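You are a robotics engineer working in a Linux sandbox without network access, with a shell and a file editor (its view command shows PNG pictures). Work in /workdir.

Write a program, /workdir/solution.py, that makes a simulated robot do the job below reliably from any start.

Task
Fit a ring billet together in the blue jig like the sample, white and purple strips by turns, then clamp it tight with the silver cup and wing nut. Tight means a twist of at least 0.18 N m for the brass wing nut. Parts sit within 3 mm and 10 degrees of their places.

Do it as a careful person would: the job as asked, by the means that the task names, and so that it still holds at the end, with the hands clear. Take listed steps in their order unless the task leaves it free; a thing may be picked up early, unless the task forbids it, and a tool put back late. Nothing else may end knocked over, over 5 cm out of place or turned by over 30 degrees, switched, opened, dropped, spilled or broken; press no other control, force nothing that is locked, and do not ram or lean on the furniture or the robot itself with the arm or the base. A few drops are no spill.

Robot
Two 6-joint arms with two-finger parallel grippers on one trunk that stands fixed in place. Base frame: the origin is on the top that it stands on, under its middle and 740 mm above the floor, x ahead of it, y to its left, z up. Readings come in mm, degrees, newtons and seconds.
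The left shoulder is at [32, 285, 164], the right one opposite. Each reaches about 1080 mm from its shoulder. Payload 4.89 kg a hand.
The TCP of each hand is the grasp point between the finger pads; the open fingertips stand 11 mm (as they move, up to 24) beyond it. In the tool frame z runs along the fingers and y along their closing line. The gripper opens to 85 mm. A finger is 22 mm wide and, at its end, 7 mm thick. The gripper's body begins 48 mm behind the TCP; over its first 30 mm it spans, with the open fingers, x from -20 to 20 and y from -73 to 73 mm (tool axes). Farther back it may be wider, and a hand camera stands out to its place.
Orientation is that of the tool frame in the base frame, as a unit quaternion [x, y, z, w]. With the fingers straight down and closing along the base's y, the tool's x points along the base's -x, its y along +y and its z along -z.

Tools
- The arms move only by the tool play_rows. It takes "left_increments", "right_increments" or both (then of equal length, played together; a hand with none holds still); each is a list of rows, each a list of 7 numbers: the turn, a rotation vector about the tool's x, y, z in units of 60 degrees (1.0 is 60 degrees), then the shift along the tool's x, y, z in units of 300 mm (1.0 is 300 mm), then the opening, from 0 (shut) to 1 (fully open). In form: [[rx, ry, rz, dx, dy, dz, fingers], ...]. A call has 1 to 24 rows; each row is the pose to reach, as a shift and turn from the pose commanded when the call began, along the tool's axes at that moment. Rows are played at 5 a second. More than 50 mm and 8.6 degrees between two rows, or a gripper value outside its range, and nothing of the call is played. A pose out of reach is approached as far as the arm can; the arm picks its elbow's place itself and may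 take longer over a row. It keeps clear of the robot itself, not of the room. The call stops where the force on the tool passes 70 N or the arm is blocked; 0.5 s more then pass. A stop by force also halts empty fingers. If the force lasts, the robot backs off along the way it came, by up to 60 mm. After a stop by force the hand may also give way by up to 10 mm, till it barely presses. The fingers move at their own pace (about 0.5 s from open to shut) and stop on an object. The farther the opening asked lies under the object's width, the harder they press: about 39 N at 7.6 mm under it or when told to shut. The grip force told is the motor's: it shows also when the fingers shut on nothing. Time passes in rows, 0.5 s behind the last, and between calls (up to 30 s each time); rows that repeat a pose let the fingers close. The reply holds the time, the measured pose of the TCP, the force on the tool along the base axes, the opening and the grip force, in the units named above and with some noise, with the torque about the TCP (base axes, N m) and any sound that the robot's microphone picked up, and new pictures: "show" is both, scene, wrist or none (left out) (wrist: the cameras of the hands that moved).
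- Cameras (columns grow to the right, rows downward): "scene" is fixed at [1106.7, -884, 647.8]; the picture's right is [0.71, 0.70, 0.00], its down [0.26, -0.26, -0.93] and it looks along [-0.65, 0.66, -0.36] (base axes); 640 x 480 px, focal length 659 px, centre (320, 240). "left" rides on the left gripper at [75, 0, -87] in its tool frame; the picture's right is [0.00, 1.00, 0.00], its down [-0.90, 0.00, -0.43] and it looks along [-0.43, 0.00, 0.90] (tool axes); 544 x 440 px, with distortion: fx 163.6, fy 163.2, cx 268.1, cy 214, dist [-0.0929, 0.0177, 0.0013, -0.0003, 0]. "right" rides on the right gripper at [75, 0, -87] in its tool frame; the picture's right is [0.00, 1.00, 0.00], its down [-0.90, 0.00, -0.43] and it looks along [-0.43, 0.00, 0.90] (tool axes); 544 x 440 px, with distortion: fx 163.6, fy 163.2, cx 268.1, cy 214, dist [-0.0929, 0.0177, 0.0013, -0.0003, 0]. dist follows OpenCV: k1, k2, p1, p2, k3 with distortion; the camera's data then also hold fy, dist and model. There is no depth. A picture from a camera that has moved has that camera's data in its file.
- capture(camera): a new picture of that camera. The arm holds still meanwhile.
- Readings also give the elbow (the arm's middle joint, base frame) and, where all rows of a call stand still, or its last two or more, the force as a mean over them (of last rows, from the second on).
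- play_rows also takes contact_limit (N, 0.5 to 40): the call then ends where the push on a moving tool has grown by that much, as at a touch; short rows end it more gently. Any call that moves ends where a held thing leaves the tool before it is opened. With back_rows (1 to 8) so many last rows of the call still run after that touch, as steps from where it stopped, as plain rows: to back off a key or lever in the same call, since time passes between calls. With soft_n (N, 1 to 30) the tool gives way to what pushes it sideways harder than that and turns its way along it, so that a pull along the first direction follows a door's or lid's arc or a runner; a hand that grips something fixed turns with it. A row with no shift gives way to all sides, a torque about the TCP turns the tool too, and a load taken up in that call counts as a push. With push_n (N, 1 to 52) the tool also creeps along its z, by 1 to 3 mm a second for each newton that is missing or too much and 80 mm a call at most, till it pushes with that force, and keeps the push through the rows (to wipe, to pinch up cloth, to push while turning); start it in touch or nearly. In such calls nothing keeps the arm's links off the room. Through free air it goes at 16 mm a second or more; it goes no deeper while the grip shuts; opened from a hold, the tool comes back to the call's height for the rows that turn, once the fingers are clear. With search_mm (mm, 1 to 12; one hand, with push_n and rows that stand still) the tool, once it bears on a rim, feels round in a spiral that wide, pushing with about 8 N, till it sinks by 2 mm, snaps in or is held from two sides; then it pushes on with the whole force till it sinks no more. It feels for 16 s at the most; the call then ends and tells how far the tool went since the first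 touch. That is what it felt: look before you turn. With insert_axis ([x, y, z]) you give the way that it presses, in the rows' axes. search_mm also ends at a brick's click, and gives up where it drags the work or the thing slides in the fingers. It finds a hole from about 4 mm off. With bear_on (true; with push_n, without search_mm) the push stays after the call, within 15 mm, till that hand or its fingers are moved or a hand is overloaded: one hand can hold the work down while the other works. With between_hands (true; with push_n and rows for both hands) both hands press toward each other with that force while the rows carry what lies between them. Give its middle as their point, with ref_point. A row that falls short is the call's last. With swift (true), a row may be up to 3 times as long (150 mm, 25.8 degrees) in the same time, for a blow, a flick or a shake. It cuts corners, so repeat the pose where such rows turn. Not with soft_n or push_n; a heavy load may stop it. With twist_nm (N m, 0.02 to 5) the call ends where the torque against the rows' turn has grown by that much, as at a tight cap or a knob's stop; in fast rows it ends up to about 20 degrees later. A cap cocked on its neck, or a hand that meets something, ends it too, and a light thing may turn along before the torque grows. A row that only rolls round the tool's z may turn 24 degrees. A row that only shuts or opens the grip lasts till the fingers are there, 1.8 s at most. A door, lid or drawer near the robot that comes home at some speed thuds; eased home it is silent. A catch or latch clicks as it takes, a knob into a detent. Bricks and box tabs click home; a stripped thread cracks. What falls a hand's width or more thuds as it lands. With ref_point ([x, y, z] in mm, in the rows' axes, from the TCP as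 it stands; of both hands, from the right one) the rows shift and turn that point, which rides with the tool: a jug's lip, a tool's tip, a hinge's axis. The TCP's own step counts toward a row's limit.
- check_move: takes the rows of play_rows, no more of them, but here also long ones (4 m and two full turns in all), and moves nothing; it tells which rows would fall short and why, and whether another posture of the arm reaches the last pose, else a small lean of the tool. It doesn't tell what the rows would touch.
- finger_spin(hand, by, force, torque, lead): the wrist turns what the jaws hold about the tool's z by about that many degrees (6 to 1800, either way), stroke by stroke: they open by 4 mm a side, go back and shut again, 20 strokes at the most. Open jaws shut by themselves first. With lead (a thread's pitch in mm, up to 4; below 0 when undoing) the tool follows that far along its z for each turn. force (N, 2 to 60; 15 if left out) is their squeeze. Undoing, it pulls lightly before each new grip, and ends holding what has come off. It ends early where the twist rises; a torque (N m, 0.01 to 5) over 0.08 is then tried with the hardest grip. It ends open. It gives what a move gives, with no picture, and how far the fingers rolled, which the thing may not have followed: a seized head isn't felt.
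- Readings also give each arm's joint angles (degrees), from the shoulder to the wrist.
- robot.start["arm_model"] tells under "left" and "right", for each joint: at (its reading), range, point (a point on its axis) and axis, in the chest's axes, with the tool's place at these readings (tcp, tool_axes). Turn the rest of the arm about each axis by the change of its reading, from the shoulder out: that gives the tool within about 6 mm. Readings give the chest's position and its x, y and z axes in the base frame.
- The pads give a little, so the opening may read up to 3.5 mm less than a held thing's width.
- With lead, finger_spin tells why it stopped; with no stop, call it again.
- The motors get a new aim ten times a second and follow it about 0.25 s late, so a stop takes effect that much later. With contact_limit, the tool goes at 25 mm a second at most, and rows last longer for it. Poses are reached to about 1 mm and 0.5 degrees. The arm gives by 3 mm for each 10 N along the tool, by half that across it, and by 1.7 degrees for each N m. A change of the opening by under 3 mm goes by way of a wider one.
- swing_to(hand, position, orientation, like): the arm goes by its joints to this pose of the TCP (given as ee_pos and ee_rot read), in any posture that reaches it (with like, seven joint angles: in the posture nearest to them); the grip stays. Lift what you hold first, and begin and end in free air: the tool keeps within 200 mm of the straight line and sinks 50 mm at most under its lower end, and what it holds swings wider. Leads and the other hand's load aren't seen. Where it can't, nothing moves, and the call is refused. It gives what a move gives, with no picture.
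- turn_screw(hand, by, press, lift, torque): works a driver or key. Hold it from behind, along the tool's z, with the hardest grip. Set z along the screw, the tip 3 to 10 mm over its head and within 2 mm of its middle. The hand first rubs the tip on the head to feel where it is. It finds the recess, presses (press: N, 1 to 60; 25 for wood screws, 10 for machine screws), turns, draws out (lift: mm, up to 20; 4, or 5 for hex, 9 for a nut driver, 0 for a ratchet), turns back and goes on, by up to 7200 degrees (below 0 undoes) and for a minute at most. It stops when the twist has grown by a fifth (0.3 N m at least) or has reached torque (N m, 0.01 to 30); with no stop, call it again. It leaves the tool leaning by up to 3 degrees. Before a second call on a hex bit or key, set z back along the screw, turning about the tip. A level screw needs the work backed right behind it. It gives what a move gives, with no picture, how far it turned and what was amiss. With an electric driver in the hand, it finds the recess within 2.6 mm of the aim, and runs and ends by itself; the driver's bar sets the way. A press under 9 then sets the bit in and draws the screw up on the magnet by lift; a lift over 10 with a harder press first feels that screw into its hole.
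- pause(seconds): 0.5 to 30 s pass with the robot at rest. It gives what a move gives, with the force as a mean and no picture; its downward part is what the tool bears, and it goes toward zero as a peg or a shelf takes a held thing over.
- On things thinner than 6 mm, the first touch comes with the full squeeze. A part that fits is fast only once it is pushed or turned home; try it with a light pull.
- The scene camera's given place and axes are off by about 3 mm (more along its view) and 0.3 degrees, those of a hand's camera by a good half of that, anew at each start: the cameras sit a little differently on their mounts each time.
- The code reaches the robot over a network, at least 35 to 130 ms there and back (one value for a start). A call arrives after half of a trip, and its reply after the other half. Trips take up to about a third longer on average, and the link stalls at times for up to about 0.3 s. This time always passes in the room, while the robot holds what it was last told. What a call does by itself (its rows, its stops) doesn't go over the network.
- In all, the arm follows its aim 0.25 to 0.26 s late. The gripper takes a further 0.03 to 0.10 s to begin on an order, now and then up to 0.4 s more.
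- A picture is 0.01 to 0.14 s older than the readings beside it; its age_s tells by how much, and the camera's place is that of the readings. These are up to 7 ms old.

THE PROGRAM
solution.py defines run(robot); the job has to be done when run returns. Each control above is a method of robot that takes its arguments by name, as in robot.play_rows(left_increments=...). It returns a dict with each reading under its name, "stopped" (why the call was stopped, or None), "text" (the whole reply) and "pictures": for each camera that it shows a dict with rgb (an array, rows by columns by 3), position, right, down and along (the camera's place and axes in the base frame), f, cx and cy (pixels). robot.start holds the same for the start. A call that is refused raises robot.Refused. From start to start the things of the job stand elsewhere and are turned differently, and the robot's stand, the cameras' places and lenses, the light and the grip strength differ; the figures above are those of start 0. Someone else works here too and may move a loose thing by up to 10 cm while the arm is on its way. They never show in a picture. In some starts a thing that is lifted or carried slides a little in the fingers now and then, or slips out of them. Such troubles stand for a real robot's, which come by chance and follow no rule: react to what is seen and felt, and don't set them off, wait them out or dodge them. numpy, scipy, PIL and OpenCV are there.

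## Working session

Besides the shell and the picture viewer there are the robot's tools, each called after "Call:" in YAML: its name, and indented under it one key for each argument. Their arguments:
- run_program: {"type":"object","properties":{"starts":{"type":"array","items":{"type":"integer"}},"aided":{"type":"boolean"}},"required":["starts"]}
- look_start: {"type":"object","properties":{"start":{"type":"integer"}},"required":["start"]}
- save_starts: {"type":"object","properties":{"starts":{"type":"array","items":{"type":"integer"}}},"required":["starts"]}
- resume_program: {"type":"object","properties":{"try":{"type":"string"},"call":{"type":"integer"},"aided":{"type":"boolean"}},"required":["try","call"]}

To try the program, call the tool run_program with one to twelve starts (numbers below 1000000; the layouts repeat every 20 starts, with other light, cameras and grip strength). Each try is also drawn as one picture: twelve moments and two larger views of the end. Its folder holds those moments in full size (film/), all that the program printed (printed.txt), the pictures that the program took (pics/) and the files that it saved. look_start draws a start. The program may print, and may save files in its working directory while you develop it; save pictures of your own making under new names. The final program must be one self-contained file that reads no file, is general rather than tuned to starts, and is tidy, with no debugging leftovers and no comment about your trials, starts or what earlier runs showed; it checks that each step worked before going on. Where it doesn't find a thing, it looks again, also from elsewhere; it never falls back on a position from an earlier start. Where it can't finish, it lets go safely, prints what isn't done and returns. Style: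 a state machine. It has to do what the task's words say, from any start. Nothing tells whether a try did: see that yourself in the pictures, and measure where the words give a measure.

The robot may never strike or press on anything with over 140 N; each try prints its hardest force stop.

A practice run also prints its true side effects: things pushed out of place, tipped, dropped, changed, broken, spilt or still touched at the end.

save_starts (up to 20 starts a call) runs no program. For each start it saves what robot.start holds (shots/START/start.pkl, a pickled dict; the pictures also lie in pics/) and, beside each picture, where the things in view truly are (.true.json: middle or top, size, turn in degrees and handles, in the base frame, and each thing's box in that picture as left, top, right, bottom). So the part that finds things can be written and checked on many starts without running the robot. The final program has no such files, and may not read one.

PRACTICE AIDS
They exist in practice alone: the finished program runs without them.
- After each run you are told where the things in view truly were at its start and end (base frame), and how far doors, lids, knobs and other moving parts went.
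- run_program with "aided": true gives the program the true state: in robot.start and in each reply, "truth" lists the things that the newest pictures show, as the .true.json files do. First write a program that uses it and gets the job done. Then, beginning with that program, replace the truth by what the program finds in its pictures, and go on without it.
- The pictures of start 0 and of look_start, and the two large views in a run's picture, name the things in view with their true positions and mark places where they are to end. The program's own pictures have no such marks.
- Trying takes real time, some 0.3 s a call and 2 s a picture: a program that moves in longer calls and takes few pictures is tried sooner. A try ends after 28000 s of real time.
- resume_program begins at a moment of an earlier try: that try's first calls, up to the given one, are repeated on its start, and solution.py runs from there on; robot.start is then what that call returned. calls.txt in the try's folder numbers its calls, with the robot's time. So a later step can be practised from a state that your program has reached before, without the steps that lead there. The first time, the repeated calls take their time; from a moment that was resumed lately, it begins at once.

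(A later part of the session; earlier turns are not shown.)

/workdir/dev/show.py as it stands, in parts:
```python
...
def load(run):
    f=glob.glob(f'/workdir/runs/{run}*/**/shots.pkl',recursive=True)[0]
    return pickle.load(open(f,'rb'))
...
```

Call:
run_program:
  starts: [400,401,402,403,404,405,406,407,408,409]

```text
start 400: the program ran to its end; ended at 564 s after 380 calls; force stops 0; side effects: none; picture: runs/033_start400/film.png
truly, at the start (base frame, mm): blue billet jig middle [298.0, -3.0, 64.0], turned -135.0 degrees; slotted black core middle [138.0, -140.0, 30.0], turned -146.0 degrees; white maple strip middle [304.0, -195.0, 46.0], turned 90.0 degrees; purple purpleheart strip middle [304.0, -150.0, 46.0], turned 90.0 degrees; white maple strip middle [250.0, -150.0, 46.0], turned 90.0 degrees; purple purpleheart strip middle [304.0, -105.0, 46.0], turned 90.0 degrees; white maple strip middle [250.0, -105.0, 46.0], turned 90.0 degrees; purple purpleheart strip middle [250.0, -195.0, 46.0], turned 90.0 degrees; silver clamp cup middle [397.0, 172.0, 8.0], turned -118.0 degrees; brass wing nut middle [248.0, 335.0, 10.0], turned 169.0 degrees; ring billet board middle [282.0, 10.0, 16.0], turned 90.0 degrees; glued sample billet middle [232.0, 210.0, 46.0], turned 90.0 degrees
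truly, at the end (base frame, mm): blue billet jig middle [298.0, -3.0, 64.0], turned -136.0 degrees; slotted black core middle [298.0, -3.0, 55.0], turned -149.0 degrees; purple purpleheart strip middle [310.0, 5.0, 62.0], turned 120.0 degrees; purple purpleheart strip middle [298.0, -17.0, 62.0], turned 92.0 degrees; white maple strip middle [310.0, -9.0, 62.0], turned 152.0 degrees; silver clamp cup middle [298.0, -2.0, 98.0], turned -148.0 degrees; brass wing nut middle [298.0, -3.0, 116.0], turned -91.0 degrees
core: in place
white strip: in place
purple strip: in place
white strip: in place
purple strip: in place
white strip: in place
purple strip: it stands proud
purple strip: in place
cup: in place
wing nut: put down for a better grasp
Done: billet clamped with 0.27 N m

start 401: the program ran to its end; ended at 535 s after 354 calls; force stops 0; side effects: none; picture: runs/033_start401/film.png
truly, at the start (base frame, mm): blue billet jig middle [282.0, 60.0, 64.0], turned 90.0 degrees; slotted black core middle [420.0, 235.0, 30.0], turned -111.0 degrees; white maple strip middle [304.0, -145.0, 46.0], turned 90.0 degrees; purple purpleheart strip middle [304.0, -100.0, 46.0], turned 90.0 degrees; white maple strip middle [250.0, -100.0, 46.0], turned 90.0 degrees; purple purpleheart strip middle [304.0, -55.0, 46.0], turned 90.0 degrees; white maple strip middle [250.0, -55.0, 46.0], turned 90.0 degrees; purple purpleheart strip middle [250.0, -145.0, 46.0], turned 90.0 degrees; silver clamp cup middle [452.0, 133.0, 8.0], turned -89.0 degrees; brass wing nut middle [352.0, 274.0, 19.0], turned -41.0 degrees; glued sample billet middle [232.0, 260.0, 46.0], turned 90.0 degrees; ring billet board middle [282.0, 60.0, 16.0], turned 90.0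 degrees
truly, at the end (base frame, mm): blue billet jig middle [282.0, 60.0, 64.0], turned 90.0 degrees; slotted black core middle [281.0, 60.0, 55.0], turned -139.0 degrees; white maple strip middle [292.0, 69.0, 62.0], turned 134.0 degrees; purple purpleheart strip middle [295.0, 55.0, 62.0], turned 72.0 degrees; white maple strip middle [284.0, 45.0, 62.0], turned 101.0 degrees; silver clamp cup middle [281.0, 60.0, 98.0], turned -103.0 degrees; brass wing nut middle [282.0, 60.0, 116.0], turned 105.0 degrees
core: in place
white strip: in place
purple strip: in place
white strip: in place
purple strip: in place
white strip: in place
purple strip: in place
cup: in place
Done: billet clamped with 0.22 N m

start 402: the program ran to its end; ended at 546 s after 377 calls; force stops 0; side effects: none; picture: runs/033_start402/film.png
truly, at the start (base frame, mm): blue billet jig middle [206.0, -47.0, 64.0], turned 45.0 degrees; slotted black core middle [373.0, -228.0, 30.0], turned 100.0 degrees; white maple strip middle [254.0, -245.0, 46.0], turned 90.0 degrees; purple purpleheart strip middle [254.0, -200.0, 46.0], turned 90.0 degrees; white maple strip middle [200.0, -200.0, 46.0], turned 90.0 degrees; purple purpleheart strip middle [254.0, -155.0, 46.0], turned 90.0 degrees; white maple strip middle [200.0, -155.0, 46.0], turned 90.0 degrees; purple purpleheart strip middle [200.0, -245.0, 46.0], turned 90.0 degrees; silver clamp cup middle [274.0, 72.0, 17.0], turned 90.0 degrees; brass wing nut middle [397.0, 143.0, 10.0], turned -163.0 degrees; ring billet board middle [232.0, -40.0, 16.0], turned 90.0 degrees
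truly, at the end (base frame, mm): blue billet jig middle [206.0, -47.0, 64.0], turned 44.0 degrees; slotted black core middle [207.0, -47.0, 55.0], turned 132.0 degrees; white maple strip middle [221.0, -44.0, 62.0], turned 103.0 degrees; purple purpleheart strip middle [217.0, -58.0, 62.0], turned 43.0 degrees; silver clamp cup middle [207.0, -48.0, 98.0], turned 93.0 degrees; brass wing nut middle [206.0, -47.0, 116.0], turned -96.0 degrees
core: in place
white strip: in place
purple strip: in place
white strip: in place
purple strip: in place
white strip: in place
purple strip: in place
cup: in place
Done: billet clamped with 0.25 N m

start 403: the program ran to its end; ended at 557 s after 375 calls; force stops 0; side effects: none; picture: runs/033_start403/film.png
truly, at the start (base frame, mm): blue billet jig middle [282.0, 110.0, 64.0], turned 90.0 degrees; slotted black core middle [407.0, 54.0, 30.0], turned -109.0 degrees; white maple strip middle [304.0, -95.0, 46.0], turned 90.0 degrees; purple purpleheart strip middle [304.0, -50.0, 46.0], turned 90.0 degrees; white maple strip middle [250.0, -50.0, 46.0], turned 90.0 degrees; purple purpleheart strip middle [304.0, -5.0, 46.0], turned 90.0 degrees; white maple strip middle [250.0, -5.0, 46.0], turned 90.0 degrees; purple purpleheart strip middle [250.0, -95.0, 46.0], turned 90.0 degrees; silver clamp cup middle [420.0, 141.0, 8.0], turned 126.0 degrees; brass wing nut middle [357.0, 361.0, 12.0], turned -80.0 degrees; ring billet board middle [282.0, 110.0, 16.0], turned 90.0 degrees
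truly, at the end (base frame, mm): blue billet jig middle [282.0, 110.0, 64.0], turned 90.0 degrees; slotted black core middle [282.0, 110.0, 55.0], turned -109.0 degrees; purple purpleheart strip middle [277.0, 96.0, 62.0], turned 163.0 degrees; purple purpleheart strip middle [296.0, 113.0, 62.0], turned 102.0 degrees; white maple strip middle [291.0, 99.0, 62.0], turned 42.0 degrees; silver clamp cup middle [283.0, 111.0, 98.0], turned 109.0 degrees; brass wing nut middle [282.0, 110.0, 116.0], turned 76.0 degrees
core: in place
white strip: in place
purple strip: in place
white strip: in place
purple strip: in place
white strip: in place
purple strip: in place
cup: in place
Done: billet clamped with 0.27 N m

start 404: the program ran to its end; ended at 554 s after 366 calls; force stops 0; side effects: none; picture: runs/033_start404/film.png
truly, at the start (base frame, mm): blue billet jig middle [332.0, 60.0, 64.0], turned 90.0 degrees; slotted black core middle [394.0, -34.0, 39.0], turned 173.0 degrees; white maple strip middle [354.0, -145.0, 46.0], turned 90.0 degrees; purple purpleheart strip middle [354.0, -100.0, 46.0], turned 90.0 degrees; white maple strip middle [300.0, -100.0, 46.0], turned 90.0 degrees; purple purpleheart strip middle [354.0, -55.0, 46.0], turned 90.0 degrees; white maple strip middle [300.0, -55.0, 46.0], turned 90.0 degrees; purple purpleheart strip middle [300.0, -145.0, 46.0], turned 90.0 degrees; silver clamp cup middle [402.0, 167.0, 17.0], turned -80.0 degrees; brass wing nut middle [499.0, 223.0, 10.0], turned 145.0 degrees; glued sample billet middle [282.0, 260.0, 46.0], turned 90.0 degrees; ring billet board middle [332.0, 60.0, 16.0], turned 90.0 degrees
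truly, at the end (base frame, mm): blue billet jig middle [332.0, 60.0, 64.0], turned 90.0 degrees; slotted black core middle [332.0, 61.0, 55.0], turned 179.0 degrees; purple purpleheart strip middle [339.0, 73.0, 62.0], turned 60.0 degrees; white maple strip middle [324.0, 48.0, 62.0], turned 62.0 degrees; purple purpleheart strip middle [339.0, 48.0, 62.0], turned 120.0 degrees; white maple strip middle [346.0, 61.0, 62.0], turned 90.0 degrees; silver clamp cup middle [331.0, 60.0, 98.0], turned -98.0 degrees; brass wing nut middle [332.0, 60.0, 116.0], turned 82.0 degrees
core: in place
white strip: in place
purple strip: in place
white strip: in place
purple strip: in place
white strip: in place
purple strip: in place
cup: in place
Done: billet clamped with 0.22 N m

start 405: the program ran to its end; ended at 542 s after 371 calls; force stops 0; side effects: none; picture: runs/033_start405/film.png
truly, at the start (base frame, mm): blue billet jig middle [332.0, 60.0, 64.0], turned 90.0 degrees; slotted black core middle [193.0, 122.0, 18.0], turned 3.0 degrees; white maple strip middle [354.0, -145.0, 46.0], turned 90.0 degrees; purple purpleheart strip middle [354.0, -100.0, 46.0], turned 90.0 degrees; white maple strip middle [300.0, -100.0, 46.0], turned 90.0 degrees; purple purpleheart strip middle [354.0, -55.0, 46.0], turned 90.0 degrees; white maple strip middle [300.0, -55.0, 46.0], turned 90.0 degrees; purple purpleheart strip middle [300.0, -145.0, 46.0], turned 90.0 degrees; silver clamp cup middle [490.0, 135.0, 8.0], turned -40.0 degrees; brass wing nut middle [510.0, 216.0, 10.0], turned 85.0 degrees; glued sample billet middle [282.0, 260.0, 46.0], turned 90.0 degrees
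truly, at the end (base frame, mm): blue billet jig middle [332.0, 60.0, 64.0], turned 89.0 degrees; slotted black core middle [331.0, 60.0, 55.0], turned 2.0 degrees; purple purpleheart strip middle [346.0, 61.0, 62.0], turned 93.0 degrees; white maple strip middle [339.0, 47.0, 62.0], turned 33.0 degrees; purple purpleheart strip middle [325.0, 47.0, 62.0], turned 65.0 degrees; silver clamp cup middle [331.0, 60.0, 98.0], turned -57.0 degrees; brass wing nut middle [332.0, 60.0, 116.0], turned 95.0 degrees
core: in place
white strip: in place
purple strip: in place
white strip: in place
purple strip: in place
white strip: in place
purple strip: in place
cup: in place
Done: billet clamped with 0.23 N m

start 406: the program ran to its end; ended at 561 s after 377 calls; force stops 0; side effects: none; picture: runs/033_start406/film.png
truly, at the start (base frame, mm): blue billet jig middle [232.0, 110.0, 64.0], turned 90.0 degrees; slotted black core middle [399.0, 44.0, 30.0], turned -76.0 degrees; white maple strip middle [254.0, -95.0, 46.0], turned 90.0 degrees; purple purpleheart strip middle [254.0, -50.0, 46.0], turned 90.0 degrees; white maple strip middle [200.0, -50.0, 46.0], turned 90.0 degrees; purple purpleheart strip middle [254.0, -5.0, 46.0], turned 90.0 degrees; white maple strip middle [200.0, -5.0, 46.0], turned 90.0 degrees; purple purpleheart strip middle [200.0, -95.0, 46.0], turned 90.0 degrees; silver clamp cup middle [393.0, 136.0, 8.0], turned -42.0 degrees; brass wing nut middle [266.0, 338.0, 19.0], turned 163.0 degrees
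truly, at the end (base frame, mm): blue billet jig middle [231.0, 111.0, 64.0], turned 90.0 degrees; slotted black core middle [231.0, 111.0, 55.0], turned -91.0 degrees; white maple strip middle [244.0, 118.0, 62.0], turned 120.0 degrees; purple purpleheart strip middle [244.0, 103.0, 62.0], turned 59.0 degrees; white maple strip middle [219.0, 118.0, 62.0], turned 150.0 degrees; white maple strip middle [231.0, 96.0, 62.0], turned 88.0 degrees; silver clamp cup middle [231.0, 111.0, 98.0], turned -59.0 degrees; brass wing nut middle [231.0, 111.0, 116.0], turned -12.0 degrees
core: in place
white strip: in place
purple strip: in place
white strip: in place
purple strip: it stands proud
purple strip: in place
white strip: in place
purple strip: in place
cup: in place
Done: billet clamped with 0.23 N m

start 407: the program ran to its end; ended at 530 s after 363 calls; force stops 0; side effects: none; picture: runs/033_start407/film.png
truly, at the start (base frame, mm): blue billet jig middle [332.0, 10.0, 64.0], turned 90.0 degrees; slotted black core middle [475.0, 134.0, 30.0], turned -175.0 degrees; white maple strip middle [354.0, -195.0, 46.0], turned 90.0 degrees; purple purpleheart strip middle [354.0, -150.0, 46.0], turned 90.0 degrees; white maple strip middle [300.0, -150.0, 46.0], turned 90.0 degrees; purple purpleheart strip middle [354.0, -105.0, 46.0], turned 90.0 degrees; white maple strip middle [300.0, -105.0, 46.0], turned 90.0 degrees; purple purpleheart strip middle [300.0, -195.0, 46.0], turned 90.0 degrees; silver clamp cup middle [359.0, 123.0, 17.0], turned -83.0 degrees; brass wing nut middle [384.0, 241.0, 19.0], turned 71.0 degrees; glued sample billet middle [282.0, 210.0, 46.0], turned 90.0 degrees; ring billet board middle [332.0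, 10.0, 16.0], turned 90.0 degrees
truly, at the end (base frame, mm): blue billet jig middle [332.0, 10.0, 64.0], turned 90.0 degrees; slotted black core middle [331.0, 10.0, 55.0], turned 162.0 degrees; white maple strip middle [346.0, 5.0, 62.0], turned 70.0 degrees; purple purpleheart strip middle [334.0, -5.0, 62.0], turned 103.0 degrees; silver clamp cup middle [331.0, 9.0, 98.0], turned -100.0 degrees; brass wing nut middle [332.0, 10.0, 116.0], turned 92.0 degrees
core: in place
white strip: in place
purple strip: in place
white strip: in place
purple strip: in place
white strip: in place
purple strip: in place
cup: in place
Done: billet clamped with 0.23 N m

start 408: the program ran to its end; ended at 611 s after 396 calls; force stops 0; side effects: none; picture: runs/033_start408/film.png
truly, at the start (base frame, mm): blue billet jig middle [332.0, 60.0, 64.0], turned 90.0 degrees; slotted black core middle [193.0, 99.0, 18.0], turned 6.0 degrees; white maple strip middle [354.0, -145.0, 46.0], turned 90.0 degrees; purple purpleheart strip middle [354.0, -100.0, 46.0], turned 90.0 degrees; white maple strip middle [300.0, -100.0, 46.0], turned 90.0 degrees; purple purpleheart strip middle [354.0, -55.0, 46.0], turned 90.0 degrees; white maple strip middle [300.0, -55.0, 46.0], turned 90.0 degrees; purple purpleheart strip middle [300.0, -145.0, 46.0], turned 90.0 degrees; silver clamp cup middle [420.0, 177.0, 16.0], turned -137.0 degrees; brass wing nut middle [390.0, 291.0, 19.0], turned 91.0 degrees; glued sample billet middle [282.0, 260.0, 46.0], turned 90.0 degrees; ring billet board middle [332.0, 60.0, 16.0], turned 90.0 degrees
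truly, at the end (base frame, mm): blue billet jig middle [332.0, 60.0, 64.0], turned 89.0 degrees; slotted black core middle [331.0, 60.0, 55.0], turned 32.0 degrees; white maple strip middle [344.0, 68.0, 62.0], turned 120.0 degrees; purple purpleheart strip middle [344.0, 53.0, 62.0], turned 60.0 degrees; white maple strip middle [332.0, 46.0, 62.0], turned 91.0 degrees; silver clamp cup middle [331.0, 60.0, 98.0], turned -161.0 degrees; brass wing nut middle [332.0, 60.0, 116.0], turned -94.0 degrees
core: in place
white strip: in place
purple strip: in place
white strip: in place
purple strip: in place
white strip: in place
purple strip: in place
cup: in place
Done: billet clamped with 0.23 N m

start 409: the program ran to its end; ended at 550 s after 369 calls; force stops 0; side effects: none; picture: runs/033_start409/film.png
truly, at the start (base frame, mm): blue billet jig middle [303.0, 6.0, 64.0], turned 53.0 degrees; slotted black core middle [447.0, -46.0, 30.0], turned 88.0 degrees; white maple strip middle [354.0, -245.0, 46.0], turned 90.0 degrees; purple purpleheart strip middle [354.0, -200.0, 46.0], turned 90.0 degrees; white maple strip middle [300.0, -200.0, 46.0], turned 90.0 degrees; purple purpleheart strip middle [354.0, -155.0, 46.0], turned 90.0 degrees; white maple strip middle [300.0, -155.0, 46.0], turned 90.0 degrees; purple purpleheart strip middle [300.0, -245.0, 46.0], turned 90.0 degrees; silver clamp cup middle [483.0, 40.0, 8.0], turned -122.0 degrees; brass wing nut middle [382.0, 196.0, 19.0], turned 79.0 degrees; glued sample billet middle [282.0, 160.0, 46.0], turned 90.0 degrees
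truly, at the end (base frame, mm): blue billet jig middle [303.0, 6.0, 64.0], turned 53.0 degrees; slotted black core middle [303.0, 6.0, 55.0], turned 106.0 degrees; purple purpleheart strip middle [307.0, -7.0, 62.0], turned 107.0 degrees; white maple strip middle [317.0, 3.0, 62.0], turned 166.0 degrees; silver clamp cup middle [302.0, 6.0, 98.0], turned -142.0 degrees; brass wing nut middle [303.0, 6.0, 116.0], turned -106.0 degrees
core: in place
white strip: in place
purple strip: in place
white strip: in place
purple strip: in place
white strip: in place
purple strip: in place
cup: in place
Done: billet clamped with 0.25 N m
```

Call:
run_program:
  starts: [410,411,412,413,414,415,416,417,418,419]

```text
start 410: the program ran to its end; ended at 577 s after 403 calls; force stops 0; side effects: none; picture: runs/034_start410/film.png
truly, at the start (base frame, mm): blue billet jig middle [232.0, -40.0, 64.0], turned 90.0 degrees; slotted black core middle [347.0, 45.0, 30.0], turned -21.0 degrees; white maple strip middle [254.0, -245.0, 46.0], turned 90.0 degrees; purple purpleheart strip middle [254.0, -200.0, 46.0], turned 90.0 degrees; white maple strip middle [200.0, -200.0, 46.0], turned 90.0 degrees; purple purpleheart strip middle [254.0, -155.0, 46.0], turned 90.0 degrees; white maple strip middle [200.0, -155.0, 46.0], turned 90.0 degrees; purple purpleheart strip middle [200.0, -245.0, 46.0], turned 90.0 degrees; silver clamp cup middle [274.0, 72.0, 17.0], turned 90.0 degrees; brass wing nut middle [188.0, 253.0, 10.0], turned 53.0 degrees
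truly, at the end (base frame, mm): blue billet jig middle [232.0, -40.0, 64.0], turned 90.0 degrees; slotted black core middle [233.0, -40.0, 55.0], turned -43.0 degrees; white maple strip middle [230.0, -54.0, 62.0], turned -13.0 degrees; purple purpleheart strip middle [243.0, -50.0, 62.0], turned 47.0 degrees; white maple strip middle [246.0, -36.0, 62.0], turned 107.0 degrees; silver clamp cup middle [233.0, -40.0, 98.0], turned 74.0 degrees; brass wing nut middle [232.0, -40.0, 116.0], turned -93.0 degrees
core: in place
white strip: in place
purple strip: in place
white strip: in place
purple strip: in place
white strip: in place
purple strip: in place
cup: in place
wing nut: put down for a better grasp
Done: billet clamped with 0.24 N m

start 411: the program ran to its end; ended at 531 s after 365 calls; force stops 0; side effects: none; picture: runs/034_start411/film.png
truly, at the start (base frame, mm): blue billet jig middle [259.0, 81.0, 64.0], turned -8.0 degrees; slotted black core middle [265.0, 442.0, 30.0], turned -30.0 degrees; white maple strip middle [304.0, -95.0, 46.0], turned 90.0 degrees; purple purpleheart strip middle [304.0, -50.0, 46.0], turned 90.0 degrees; white maple strip middle [250.0, -50.0, 46.0], turned 90.0 degrees; purple purpleheart strip middle [304.0, -5.0, 46.0], turned 90.0 degrees; white maple strip middle [250.0, -5.0, 46.0], turned 90.0 degrees; purple purpleheart strip middle [250.0, -95.0, 46.0], turned 90.0 degrees; silver clamp cup middle [415.0, 184.0, 8.0], turned -132.0 degrees; brass wing nut middle [314.0, 306.0, 19.0], turned -89.0 degrees
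truly, at the end (base frame, mm): blue billet jig middle [259.0, 81.0, 64.0], turned -9.0 degrees; slotted black core middle [259.0, 81.0, 55.0], turned -106.0 degrees; purple purpleheart strip middle [255.0, 68.0, 62.0], turned 75.0 degrees; white maple strip middle [269.0, 71.0, 62.0], turned 134.0 degrees; purple purpleheart strip middle [273.0, 85.0, 62.0], turned 104.0 degrees; silver clamp cup middle [259.0, 82.0, 98.0], turned -160.0 degrees; brass wing nut middle [259.0, 81.0, 116.0], turned -76.0 degrees
core: in place
white strip: in place
purple strip: in place
white strip: in place
purple strip: in place
white strip: in place
purple strip: in place
cup: in place
Done: billet clamped with 0.26 N m

start 412: the program ran to its end; ended at 584 s after 387 calls; force stops 0; side effects: none; picture: runs/034_start412/film.png
truly, at the start (base frame, mm): blue billet jig middle [282.0, 10.0, 64.0], turned 90.0 degrees; slotted black core middle [433.0, -117.0, 30.0], turned 24.0 degrees; white maple strip middle [304.0, -195.0, 46.0], turned 90.0 degrees; purple purpleheart strip middle [304.0, -150.0, 46.0], turned 90.0 degrees; white maple strip middle [250.0, -150.0, 46.0], turned 90.0 degrees; purple purpleheart strip middle [304.0, -105.0, 46.0], turned 90.0 degrees; white maple strip middle [250.0, -105.0, 46.0], turned 90.0 degrees; purple purpleheart strip middle [250.0, -195.0, 46.0], turned 90.0 degrees; silver clamp cup middle [333.0, 163.0, 17.0], turned -53.0 degrees; brass wing nut middle [248.0, 336.0, 10.0], turned 60.0 degrees; ring billet board middle [282.0, 10.0, 16.0], turned 90.0 degrees; glued sample billet middle [232.0, 210.0, 46.0], turned 90.0 degrees
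truly, at the end (base frame, mm): blue billet jig middle [281.0, 10.0, 64.0], turned 90.0 degrees; slotted black core middle [282.0, 10.0, 55.0], turned 44.0 degrees; white maple strip middle [285.0, -4.0, 62.0], turned 104.0 degrees; purple purpleheart strip middle [295.0, 6.0, 62.0], turned 164.0 degrees; white maple strip middle [292.0, 20.0, 62.0], turned 46.0 degrees; silver clamp cup middle [281.0, 10.0, 98.0], turned -81.0 degrees; brass wing nut middle [281.0, 10.0, 116.0], turned 68.0 degrees
core: in place
white strip: in place
purple strip: in place
white strip: in place
purple strip: in place
white strip: in place
purple strip: in place
cup: in place
wing nut: put down for a better grasp
Done: billet clamped with 0.21 N m

start 413: the program ran to its end; ended at 546 s after 358 calls; force stops 0; side effects: none; picture: runs/034_start413/film.png
truly, at the start (base frame, mm): blue billet jig middle [282.0, 60.0, 64.0], turned 90.0 degrees; slotted black core middle [159.0, 108.0, 30.0], turned 90.0 degrees; white maple strip middle [304.0, -145.0, 46.0], turned 90.0 degrees; purple purpleheart strip middle [304.0, -100.0, 46.0], turned 90.0 degrees; white maple strip middle [250.0, -100.0, 46.0], turned 90.0 degrees; purple purpleheart strip middle [304.0, -55.0, 46.0], turned 90.0 degrees; white maple strip middle [250.0, -55.0, 46.0], turned 90.0 degrees; purple purpleheart strip middle [250.0, -145.0, 46.0], turned 90.0 degrees; silver clamp cup middle [443.0, 155.0, 8.0], turned 96.0 degrees; brass wing nut middle [419.0, 256.0, 10.0], turned 54.0 degrees; glued sample billet middle [232.0, 260.0, 46.0], turned 90.0 degrees; ring billet board middle [282.0, 60.0, 16.0], turned 90.0 degrees
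truly, at the end (base frame, mm): blue billet jig middle [282.0, 60.0, 64.0], turned 90.0 degrees; slotted black core middle [282.0, 60.0, 55.0], turned 110.0 degrees; white maple strip middle [273.0, 49.0, 62.0], turned 139.0 degrees; purple purpleheart strip middle [287.0, 46.0, 62.0], turned 109.0 degrees; white maple strip middle [296.0, 57.0, 62.0], turned 168.0 degrees; silver clamp cup middle [283.0, 59.0, 98.0], turned 78.0 degrees; brass wing nut middle [282.0, 60.0, 116.0], turned 97.0 degrees
core: in place
white strip: in place
purple strip: in place
white strip: in place
purple strip: in place
white strip: in place
purple strip: in place
cup: in place
Done: billet clamped with 0.22 N m

start 414: the program ran to its end; ended at 623 s after 423 calls; force stops 0; side effects: none; picture: runs/034_start414/film.png
truly, at the start (base frame, mm): blue billet jig middle [353.0, 50.0, 64.0], turned -163.0 degrees; slotted black core middle [203.0, -15.0, 30.0], turned -115.0 degrees; white maple strip middle [354.0, -145.0, 46.0], turned 90.0 degrees; purple purpleheart strip middle [354.0, -100.0, 46.0], turned 90.0 degrees; white maple strip middle [300.0, -100.0, 46.0], turned 90.0 degrees; purple purpleheart strip middle [354.0, -55.0, 46.0], turned 90.0 degrees; white maple strip middle [300.0, -55.0, 46.0], turned 90.0 degrees; purple purpleheart strip middle [300.0, -145.0, 46.0], turned 90.0 degrees; silver clamp cup middle [491.0, 35.0, 8.0], turned 89.0 degrees; brass wing nut middle [426.0, 321.0, 8.0], turned -19.0 degrees; glued sample billet middle [282.0, 260.0, 46.0], turned 90.0 degrees; ring billet board middle [332.0, 60.0, 16.0], turned 90.0 degrees
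truly, at the end (base frame, mm): blue billet jig middle [352.0, 50.0, 64.0], turned -164.0 degrees; slotted black core middle [352.0, 50.0, 55.0], turned -93.0 degrees; purple purpleheart strip middle [352.0, 36.0, 62.0], turned 89.0 degrees; white maple strip middle [365.0, 42.0, 62.0], turned 149.0 degrees; purple purpleheart strip middle [365.0, 57.0, 62.0], turned 117.0 degrees; silver clamp cup middle [353.0, 50.0, 98.0], turned 85.0 degrees; brass wing nut middle [352.0, 50.0, 116.0], turned -77.0 degrees
core: in place
white strip: in place
purple strip: in place
white strip: in place
purple strip: in place
white strip: in place
purple strip: in place
cup: in place
wing nut: put down for a better grasp
Done: billet clamped with 0.24 N m

start 415: the program ran to its end; ended at 554 s after 374 calls; force stops 0; side effects: none; picture: runs/034_start415/film.png
truly, at the start (base frame, mm): blue billet jig middle [301.0, 100.0, 64.0], turned -92.0 degrees; slotted black core middle [486.0, 52.0, 30.0], turned -22.0 degrees; white maple strip middle [354.0, -145.0, 46.0], turned 90.0 degrees; purple purpleheart strip middle [354.0, -100.0, 46.0], turned 90.0 degrees; white maple strip middle [300.0, -100.0, 46.0], turned 90.0 degrees; purple purpleheart strip middle [354.0, -55.0, 46.0], turned 90.0 degrees; white maple strip middle [300.0, -55.0, 46.0], turned 90.0 degrees; purple purpleheart strip middle [300.0, -145.0, 46.0], turned 90.0 degrees; silver clamp cup middle [481.0, 139.0, 8.0], turned 79.0 degrees; brass wing nut middle [502.0, 263.0, 10.0], turned 37.0 degrees; glued sample billet middle [282.0, 260.0, 46.0], turned 90.0 degrees; ring billet board middle [332.0, 60.0, 16.0], turned 90.0 degrees
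truly, at the end (base frame, mm): blue billet jig middle [301.0, 100.0, 64.0], turned -93.0 degrees; slotted black core middle [301.0, 100.0, 55.0], turned -34.0 degrees; white maple strip middle [314.0, 107.0, 62.0], turned 116.0 degrees; purple purpleheart strip middle [313.0, 92.0, 62.0], turned 55.0 degrees; white maple strip middle [300.0, 86.0, 62.0], turned 86.0 degrees; silver clamp cup middle [302.0, 100.0, 98.0], turned 62.0 degrees; brass wing nut middle [301.0, 100.0, 116.0], turned -82.0 degrees
core: in place
white strip: in place
purple strip: in place
white strip: in place
purple strip: in place
white strip: in place
purple strip: in place
cup: in place
Done: billet clamped with 0.23 N m

start 416: the program ran to its end; ended at 645 s after 425 calls; force stops 0; side effects: none; picture: runs/034_start416/film.png
truly, at the start (base frame, mm): blue billet jig middle [269.0, -69.0, 64.0], turned -102.0 degrees; slotted black core middle [419.0, -93.0, 18.0], turned -94.0 degrees; white maple strip middle [304.0, -245.0, 46.0], turned 90.0 degrees; purple purpleheart strip middle [304.0, -200.0, 46.0], turned 90.0 degrees; white maple strip middle [250.0, -200.0, 46.0], turned 90.0 degrees; purple purpleheart strip middle [304.0, -155.0, 46.0], turned 90.0 degrees; white maple strip middle [250.0, -155.0, 46.0], turned 90.0 degrees; purple purpleheart strip middle [250.0, -245.0, 46.0], turned 90.0 degrees; silver clamp cup middle [365.0, 88.0, 17.0], turned -113.0 degrees; brass wing nut middle [295.0, 193.0, 19.0], turned 112.0 degrees; ring billet board middle [282.0, -40.0, 16.0], turned 90.0 degrees; glued sample billet middle [232.0, 160.0, 46.0], turned 90.0 degrees
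truly, at the end (base frame, mm): blue billet jig middle [269.0, -68.0, 64.0], turned -102.0 degrees; slotted black core middle [268.0, -68.0, 55.0], turned -131.0 degrees; white maple strip middle [277.0, -57.0, 62.0], turned 137.0 degrees; purple purpleheart strip middle [282.0, -71.0, 62.0], turned 75.0 degrees; white maple strip middle [254.0, -65.0, 62.0], turned 170.0 degrees; white maple strip middle [272.0, -82.0, 62.0], turned 108.0 degrees; purple purpleheart strip middle [263.0, -55.0, 62.0], turned 109.0 degrees; silver clamp cup middle [268.0, -68.0, 98.0], turned -114.0 degrees; brass wing nut middle [269.0, -68.0, 116.0], turned 158.0 degrees
core: in place
white strip: in place
purple strip: it missed its seat
purple strip: in place
white strip: in place
purple strip: in place
white strip: in place
purple strip: in place
cup: in place
wing nut: put down for a better grasp
Done: billet clamped with 0.27 N m

start 417: the program ran to its end; ended at 642 s after 429 calls; force stops 0; side effects: none; picture: runs/034_start417/film.png
truly, at the start (base frame, mm): blue billet jig middle [276.0, 53.0, 64.0], turned 85.0 degrees; slotted black core middle [427.0, 15.0, 30.0], turned -45.0 degrees; white maple strip middle [304.0, -145.0, 46.0], turned 90.0 degrees; purple purpleheart strip middle [304.0, -100.0, 46.0], turned 90.0 degrees; white maple strip middle [250.0, -100.0, 46.0], turned 90.0 degrees; purple purpleheart strip middle [304.0, -55.0, 46.0], turned 90.0 degrees; white maple strip middle [250.0, -55.0, 46.0], turned 90.0 degrees; purple purpleheart strip middle [250.0, -145.0, 46.0], turned 90.0 degrees; silver clamp cup middle [446.0, 121.0, 8.0], turned -126.0 degrees; brass wing nut middle [415.0, 329.0, 10.0], turned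 -104.0 degrees; glued sample billet middle [232.0, 260.0, 46.0], turned 90.0 degrees; ring billet board middle [282.0, 60.0, 16.0], turned 90.0 degrees
truly, at the end (base frame, mm): blue billet jig middle [275.0, 53.0, 64.0], turned 85.0 degrees; slotted black core middle [275.0, 53.0, 55.0], turned -55.0 degrees; white maple strip middle [289.0, 54.0, 62.0], turned 95.0 degrees; white maple strip middle [268.0, 40.0, 62.0], turned 155.0 degrees; purple purpleheart strip middle [283.0, 41.0, 62.0], turned 35.0 degrees; silver clamp cup middle [275.0, 52.0, 98.0], turned -147.0 degrees; brass wing nut middle [275.0, 53.0, 116.0], turned -84.0 degrees
core: in place
white strip: in place
purple strip: in place
white strip: in place
purple strip: in place
white strip: in place
purple strip: in place
cup: it slipped out of the fingers
cup: in place
Done: billet clamped with 0.23 N m

start 418: the program ran to its end; ended at 577 s after 392 calls; force stops 0; side effects: none; picture: runs/034_start418/film.png
truly, at the start (base frame, mm): blue billet jig middle [348.0, -8.0, 64.0], turned 37.0 degrees; slotted black core middle [211.0, 54.0, 30.0], turned -173.0 degrees; white maple strip middle [354.0, -195.0, 46.0], turned 90.0 degrees; purple purpleheart strip middle [354.0, -150.0, 46.0], turned 90.0 degrees; white maple strip middle [300.0, -150.0, 46.0], turned 90.0 degrees; purple purpleheart strip middle [354.0, -105.0, 46.0], turned 90.0 degrees; white maple strip middle [300.0, -105.0, 46.0], turned 90.0 degrees; purple purpleheart strip middle [300.0, -195.0, 46.0], turned 90.0 degrees; silver clamp cup middle [384.0, 128.0, 17.0], turned -119.0 degrees; brass wing nut middle [460.0, 109.0, 10.0], turned -151.0 degrees; glued sample billet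 middle [282.0, 210.0, 46.0], turned 90.0 degrees
truly, at the end (base frame, mm): blue billet jig middle [348.0, -8.0, 64.0], turned 36.0 degrees; slotted black core middle [348.0, -7.0, 55.0], turned -162.0 degrees; white maple strip middle [345.0, -21.0, 62.0], turned 79.0 degrees; purple purpleheart strip middle [358.0, -17.0, 62.0], turned 136.0 degrees; white maple strip middle [362.0, -3.0, 62.0], turned 105.0 degrees; silver clamp cup middle [347.0, -7.0, 98.0], turned -134.0 degrees; brass wing nut middle [348.0, -8.0, 116.0], turned 83.0 degrees
core: in place
white strip: in place
purple strip: in place
white strip: in place
purple strip: in place
white strip: in place
purple strip: in place
cup: in place
wing nut: it is no longer there
Done: billet clamped with 0.29 N m

start 419: the program ran to its end; ended at 622 s after 411 calls; force stops 0; side effects: none; picture: runs/034_start419/film.png
truly, at the start (base frame, mm): blue billet jig middle [250.0, 21.0, 64.0], turned -179.0 degrees; slotted black core middle [169.0, -124.0, 30.0], turned -42.0 degrees; white maple strip middle [304.0, -195.0, 46.0], turned 90.0 degrees; purple purpleheart strip middle [304.0, -150.0, 46.0], turned 90.0 degrees; white maple strip middle [250.0, -150.0, 46.0], turned 90.0 degrees; purple purpleheart strip middle [304.0, -105.0, 46.0], turned 90.0 degrees; white maple strip middle [250.0, -105.0, 46.0], turned 90.0 degrees; purple purpleheart strip middle [250.0, -195.0, 46.0], turned 90.0 degrees; silver clamp cup middle [361.0, 149.0, 17.0], turned 126.0 degrees; brass wing nut middle [339.0, 270.0, 9.0], turned -14.0 degrees; ring billet board middle [282.0, 10.0, 16.0], turned 90.0 degrees; glued sample billet middle [232.0, 210.0, 46.0], turned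 90.0 degrees
truly, at the end (base frame, mm): blue billet jig middle [250.0, 21.0, 64.0], turned -180.0 degrees; slotted black core middle [250.0, 21.0, 55.0], turned -32.0 degrees; white maple strip middle [263.0, 13.0, 62.0], turned 149.0 degrees; purple purpleheart strip middle [263.0, 28.0, 62.0], turned 119.0 degrees; purple purpleheart strip middle [250.0, 7.0, 62.0], turned 88.0 degrees; silver clamp cup middle [251.0, 21.0, 98.0], turned 112.0 degrees; brass wing nut middle [250.0, 21.0, 116.0], turned -106.0 degrees
core: in place
white strip: in place
purple strip: in place
white strip: in place
purple strip: in place
white strip: in place
purple strip: in place
cup: in place
wing nut: it slipped out of the fingers
Done: billet clamped with 0.24 N m
```

```bash
cd /workdir; cat > dev/t35.py <<'E'
import glob,json,os,numpy as np,cv2
J=[(298,-3),(282,60),(206,-47),(282,110),(332,60),(332,60),(231,111),(332,10),(332,60),(303,6),(232,-40),(259,81),(281,10),(282,60),(352,50),(301,100),(269,-68),(275,53),(348,-8),(250,21)]
def crop(f,p,r=30):
    c=json.load(open(f[:-4]+'.json')); d=np.array(p)-c['position']; R=np.array([c['right'],c['down'],c['along']]); q=R@d
    K=np.array([[c['f'],0,c['cx']],[0,c.get('fy',c['f']),c['cy']],[0,0,1.]])
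    u=cv2.projectPoints(q[None],np.zeros(3),np.zeros(3),K,np.array(c['dist'],float))[0].ravel()
    return cv2.resize(cv2.getRectSubPix(cv2.imread(f),(2*r,2*r),tuple(u)),(156,156),interpolation=cv2.INTER_CUBIC)
T=[]
for i in range(20):
    d=glob.glob('/workdir/runs/03[34]_start%d'%(400+i))[0]; F=sorted(glob.glob(d+'/pics/*.png')); F=[f for f in F if not os.path.basename(f).startswith('000')]
    s=['scene' in f for f in F]; n=[int(os.path.basename(f)[:3]) for f in F]
    G=[F[k] for k in range(1,len(F)-2) if s[k:k+3]==[False,False,True] and n[k+2]-n[k+1]==1 and n[k+1]-n[k]<5]
    a=crop(G[7+(i==16)],(*J[i],90)); b=crop(G[-1],(*J[i],100),42)
    cv2.putText(a,str(400+i),(2,14),0,.5,(0,255,255),1); T.append(np.hstack([a,b]))
cv2.imwrite('/tmp/final_check.png',np.vstack([np.hstack(T[k:k+4]) for k in range(0,20,4)]))
E
python3 dev/t35.py; cmp solution.py runs/034_start419/solution.py && echo same; grep -n "#" solution.py | grep -viE "^[0-9]+:# -+$" | grep -iE "start|trial|run |tried|earlier|debug|todo"
```

```text
same
448:        self.before = None  # an earlier view from the same place
816:        self.compared = []  # the latest views that each have an earlier one
1137:STROKE_START = 140.0  # the wrist's roll at which a stroke of the nut begins
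```

View /tmp/final_check.png

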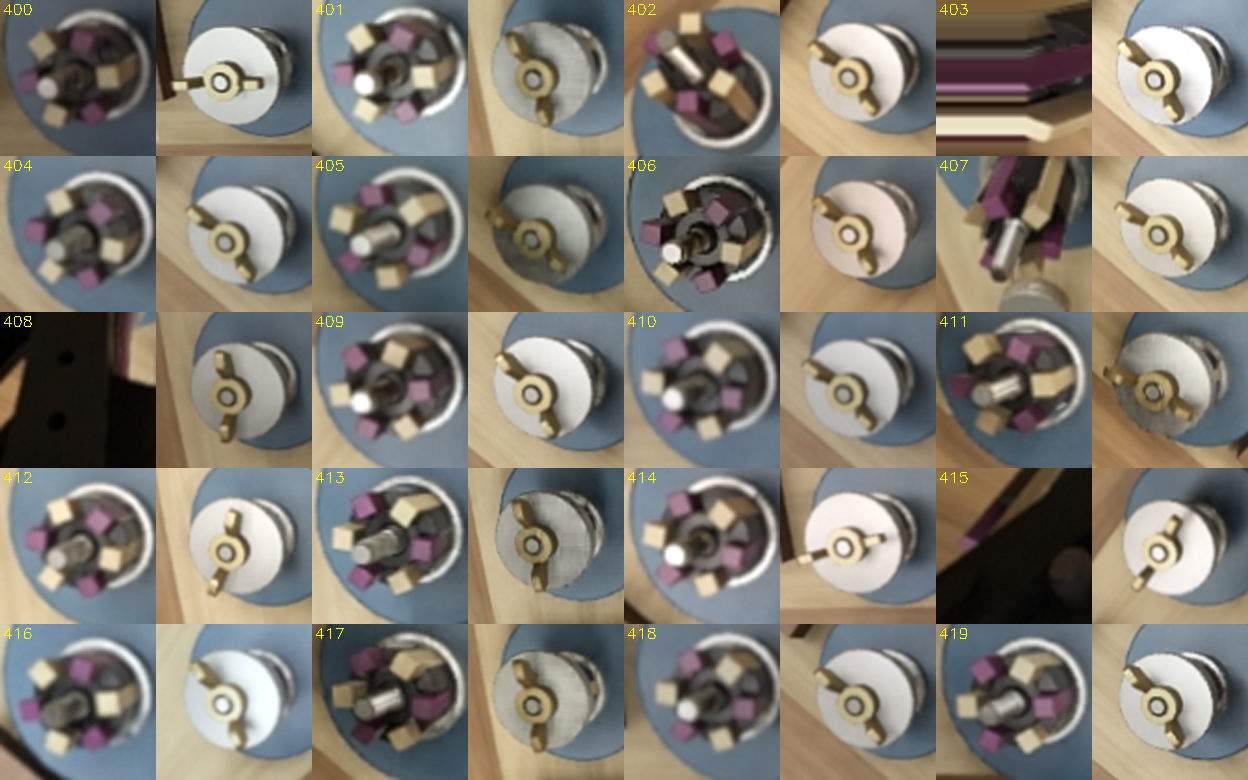

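```bash
cd /workdir && sed -e 's/for i in range(20)/for i in (3,7,8,15)/; s/G\[7+(i==16)\]/G[6]/; s/range(0,20,4)/[0]/' dev/t35.py > dev/t36.py && python3 dev/t36.py; python3 -m py_compile solution.py; rm -rf __pycache__; cmp solution.py /tmp/sol_033.py && echo final
```

```text
final
```

View /tmp/final_check.png

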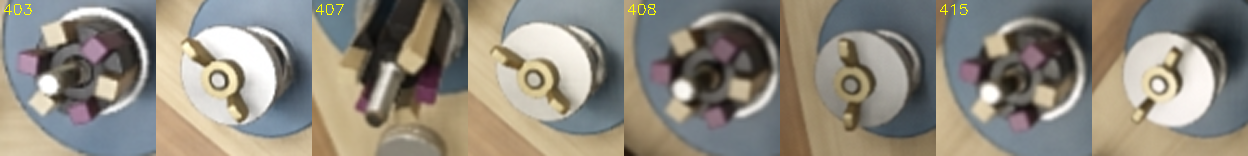

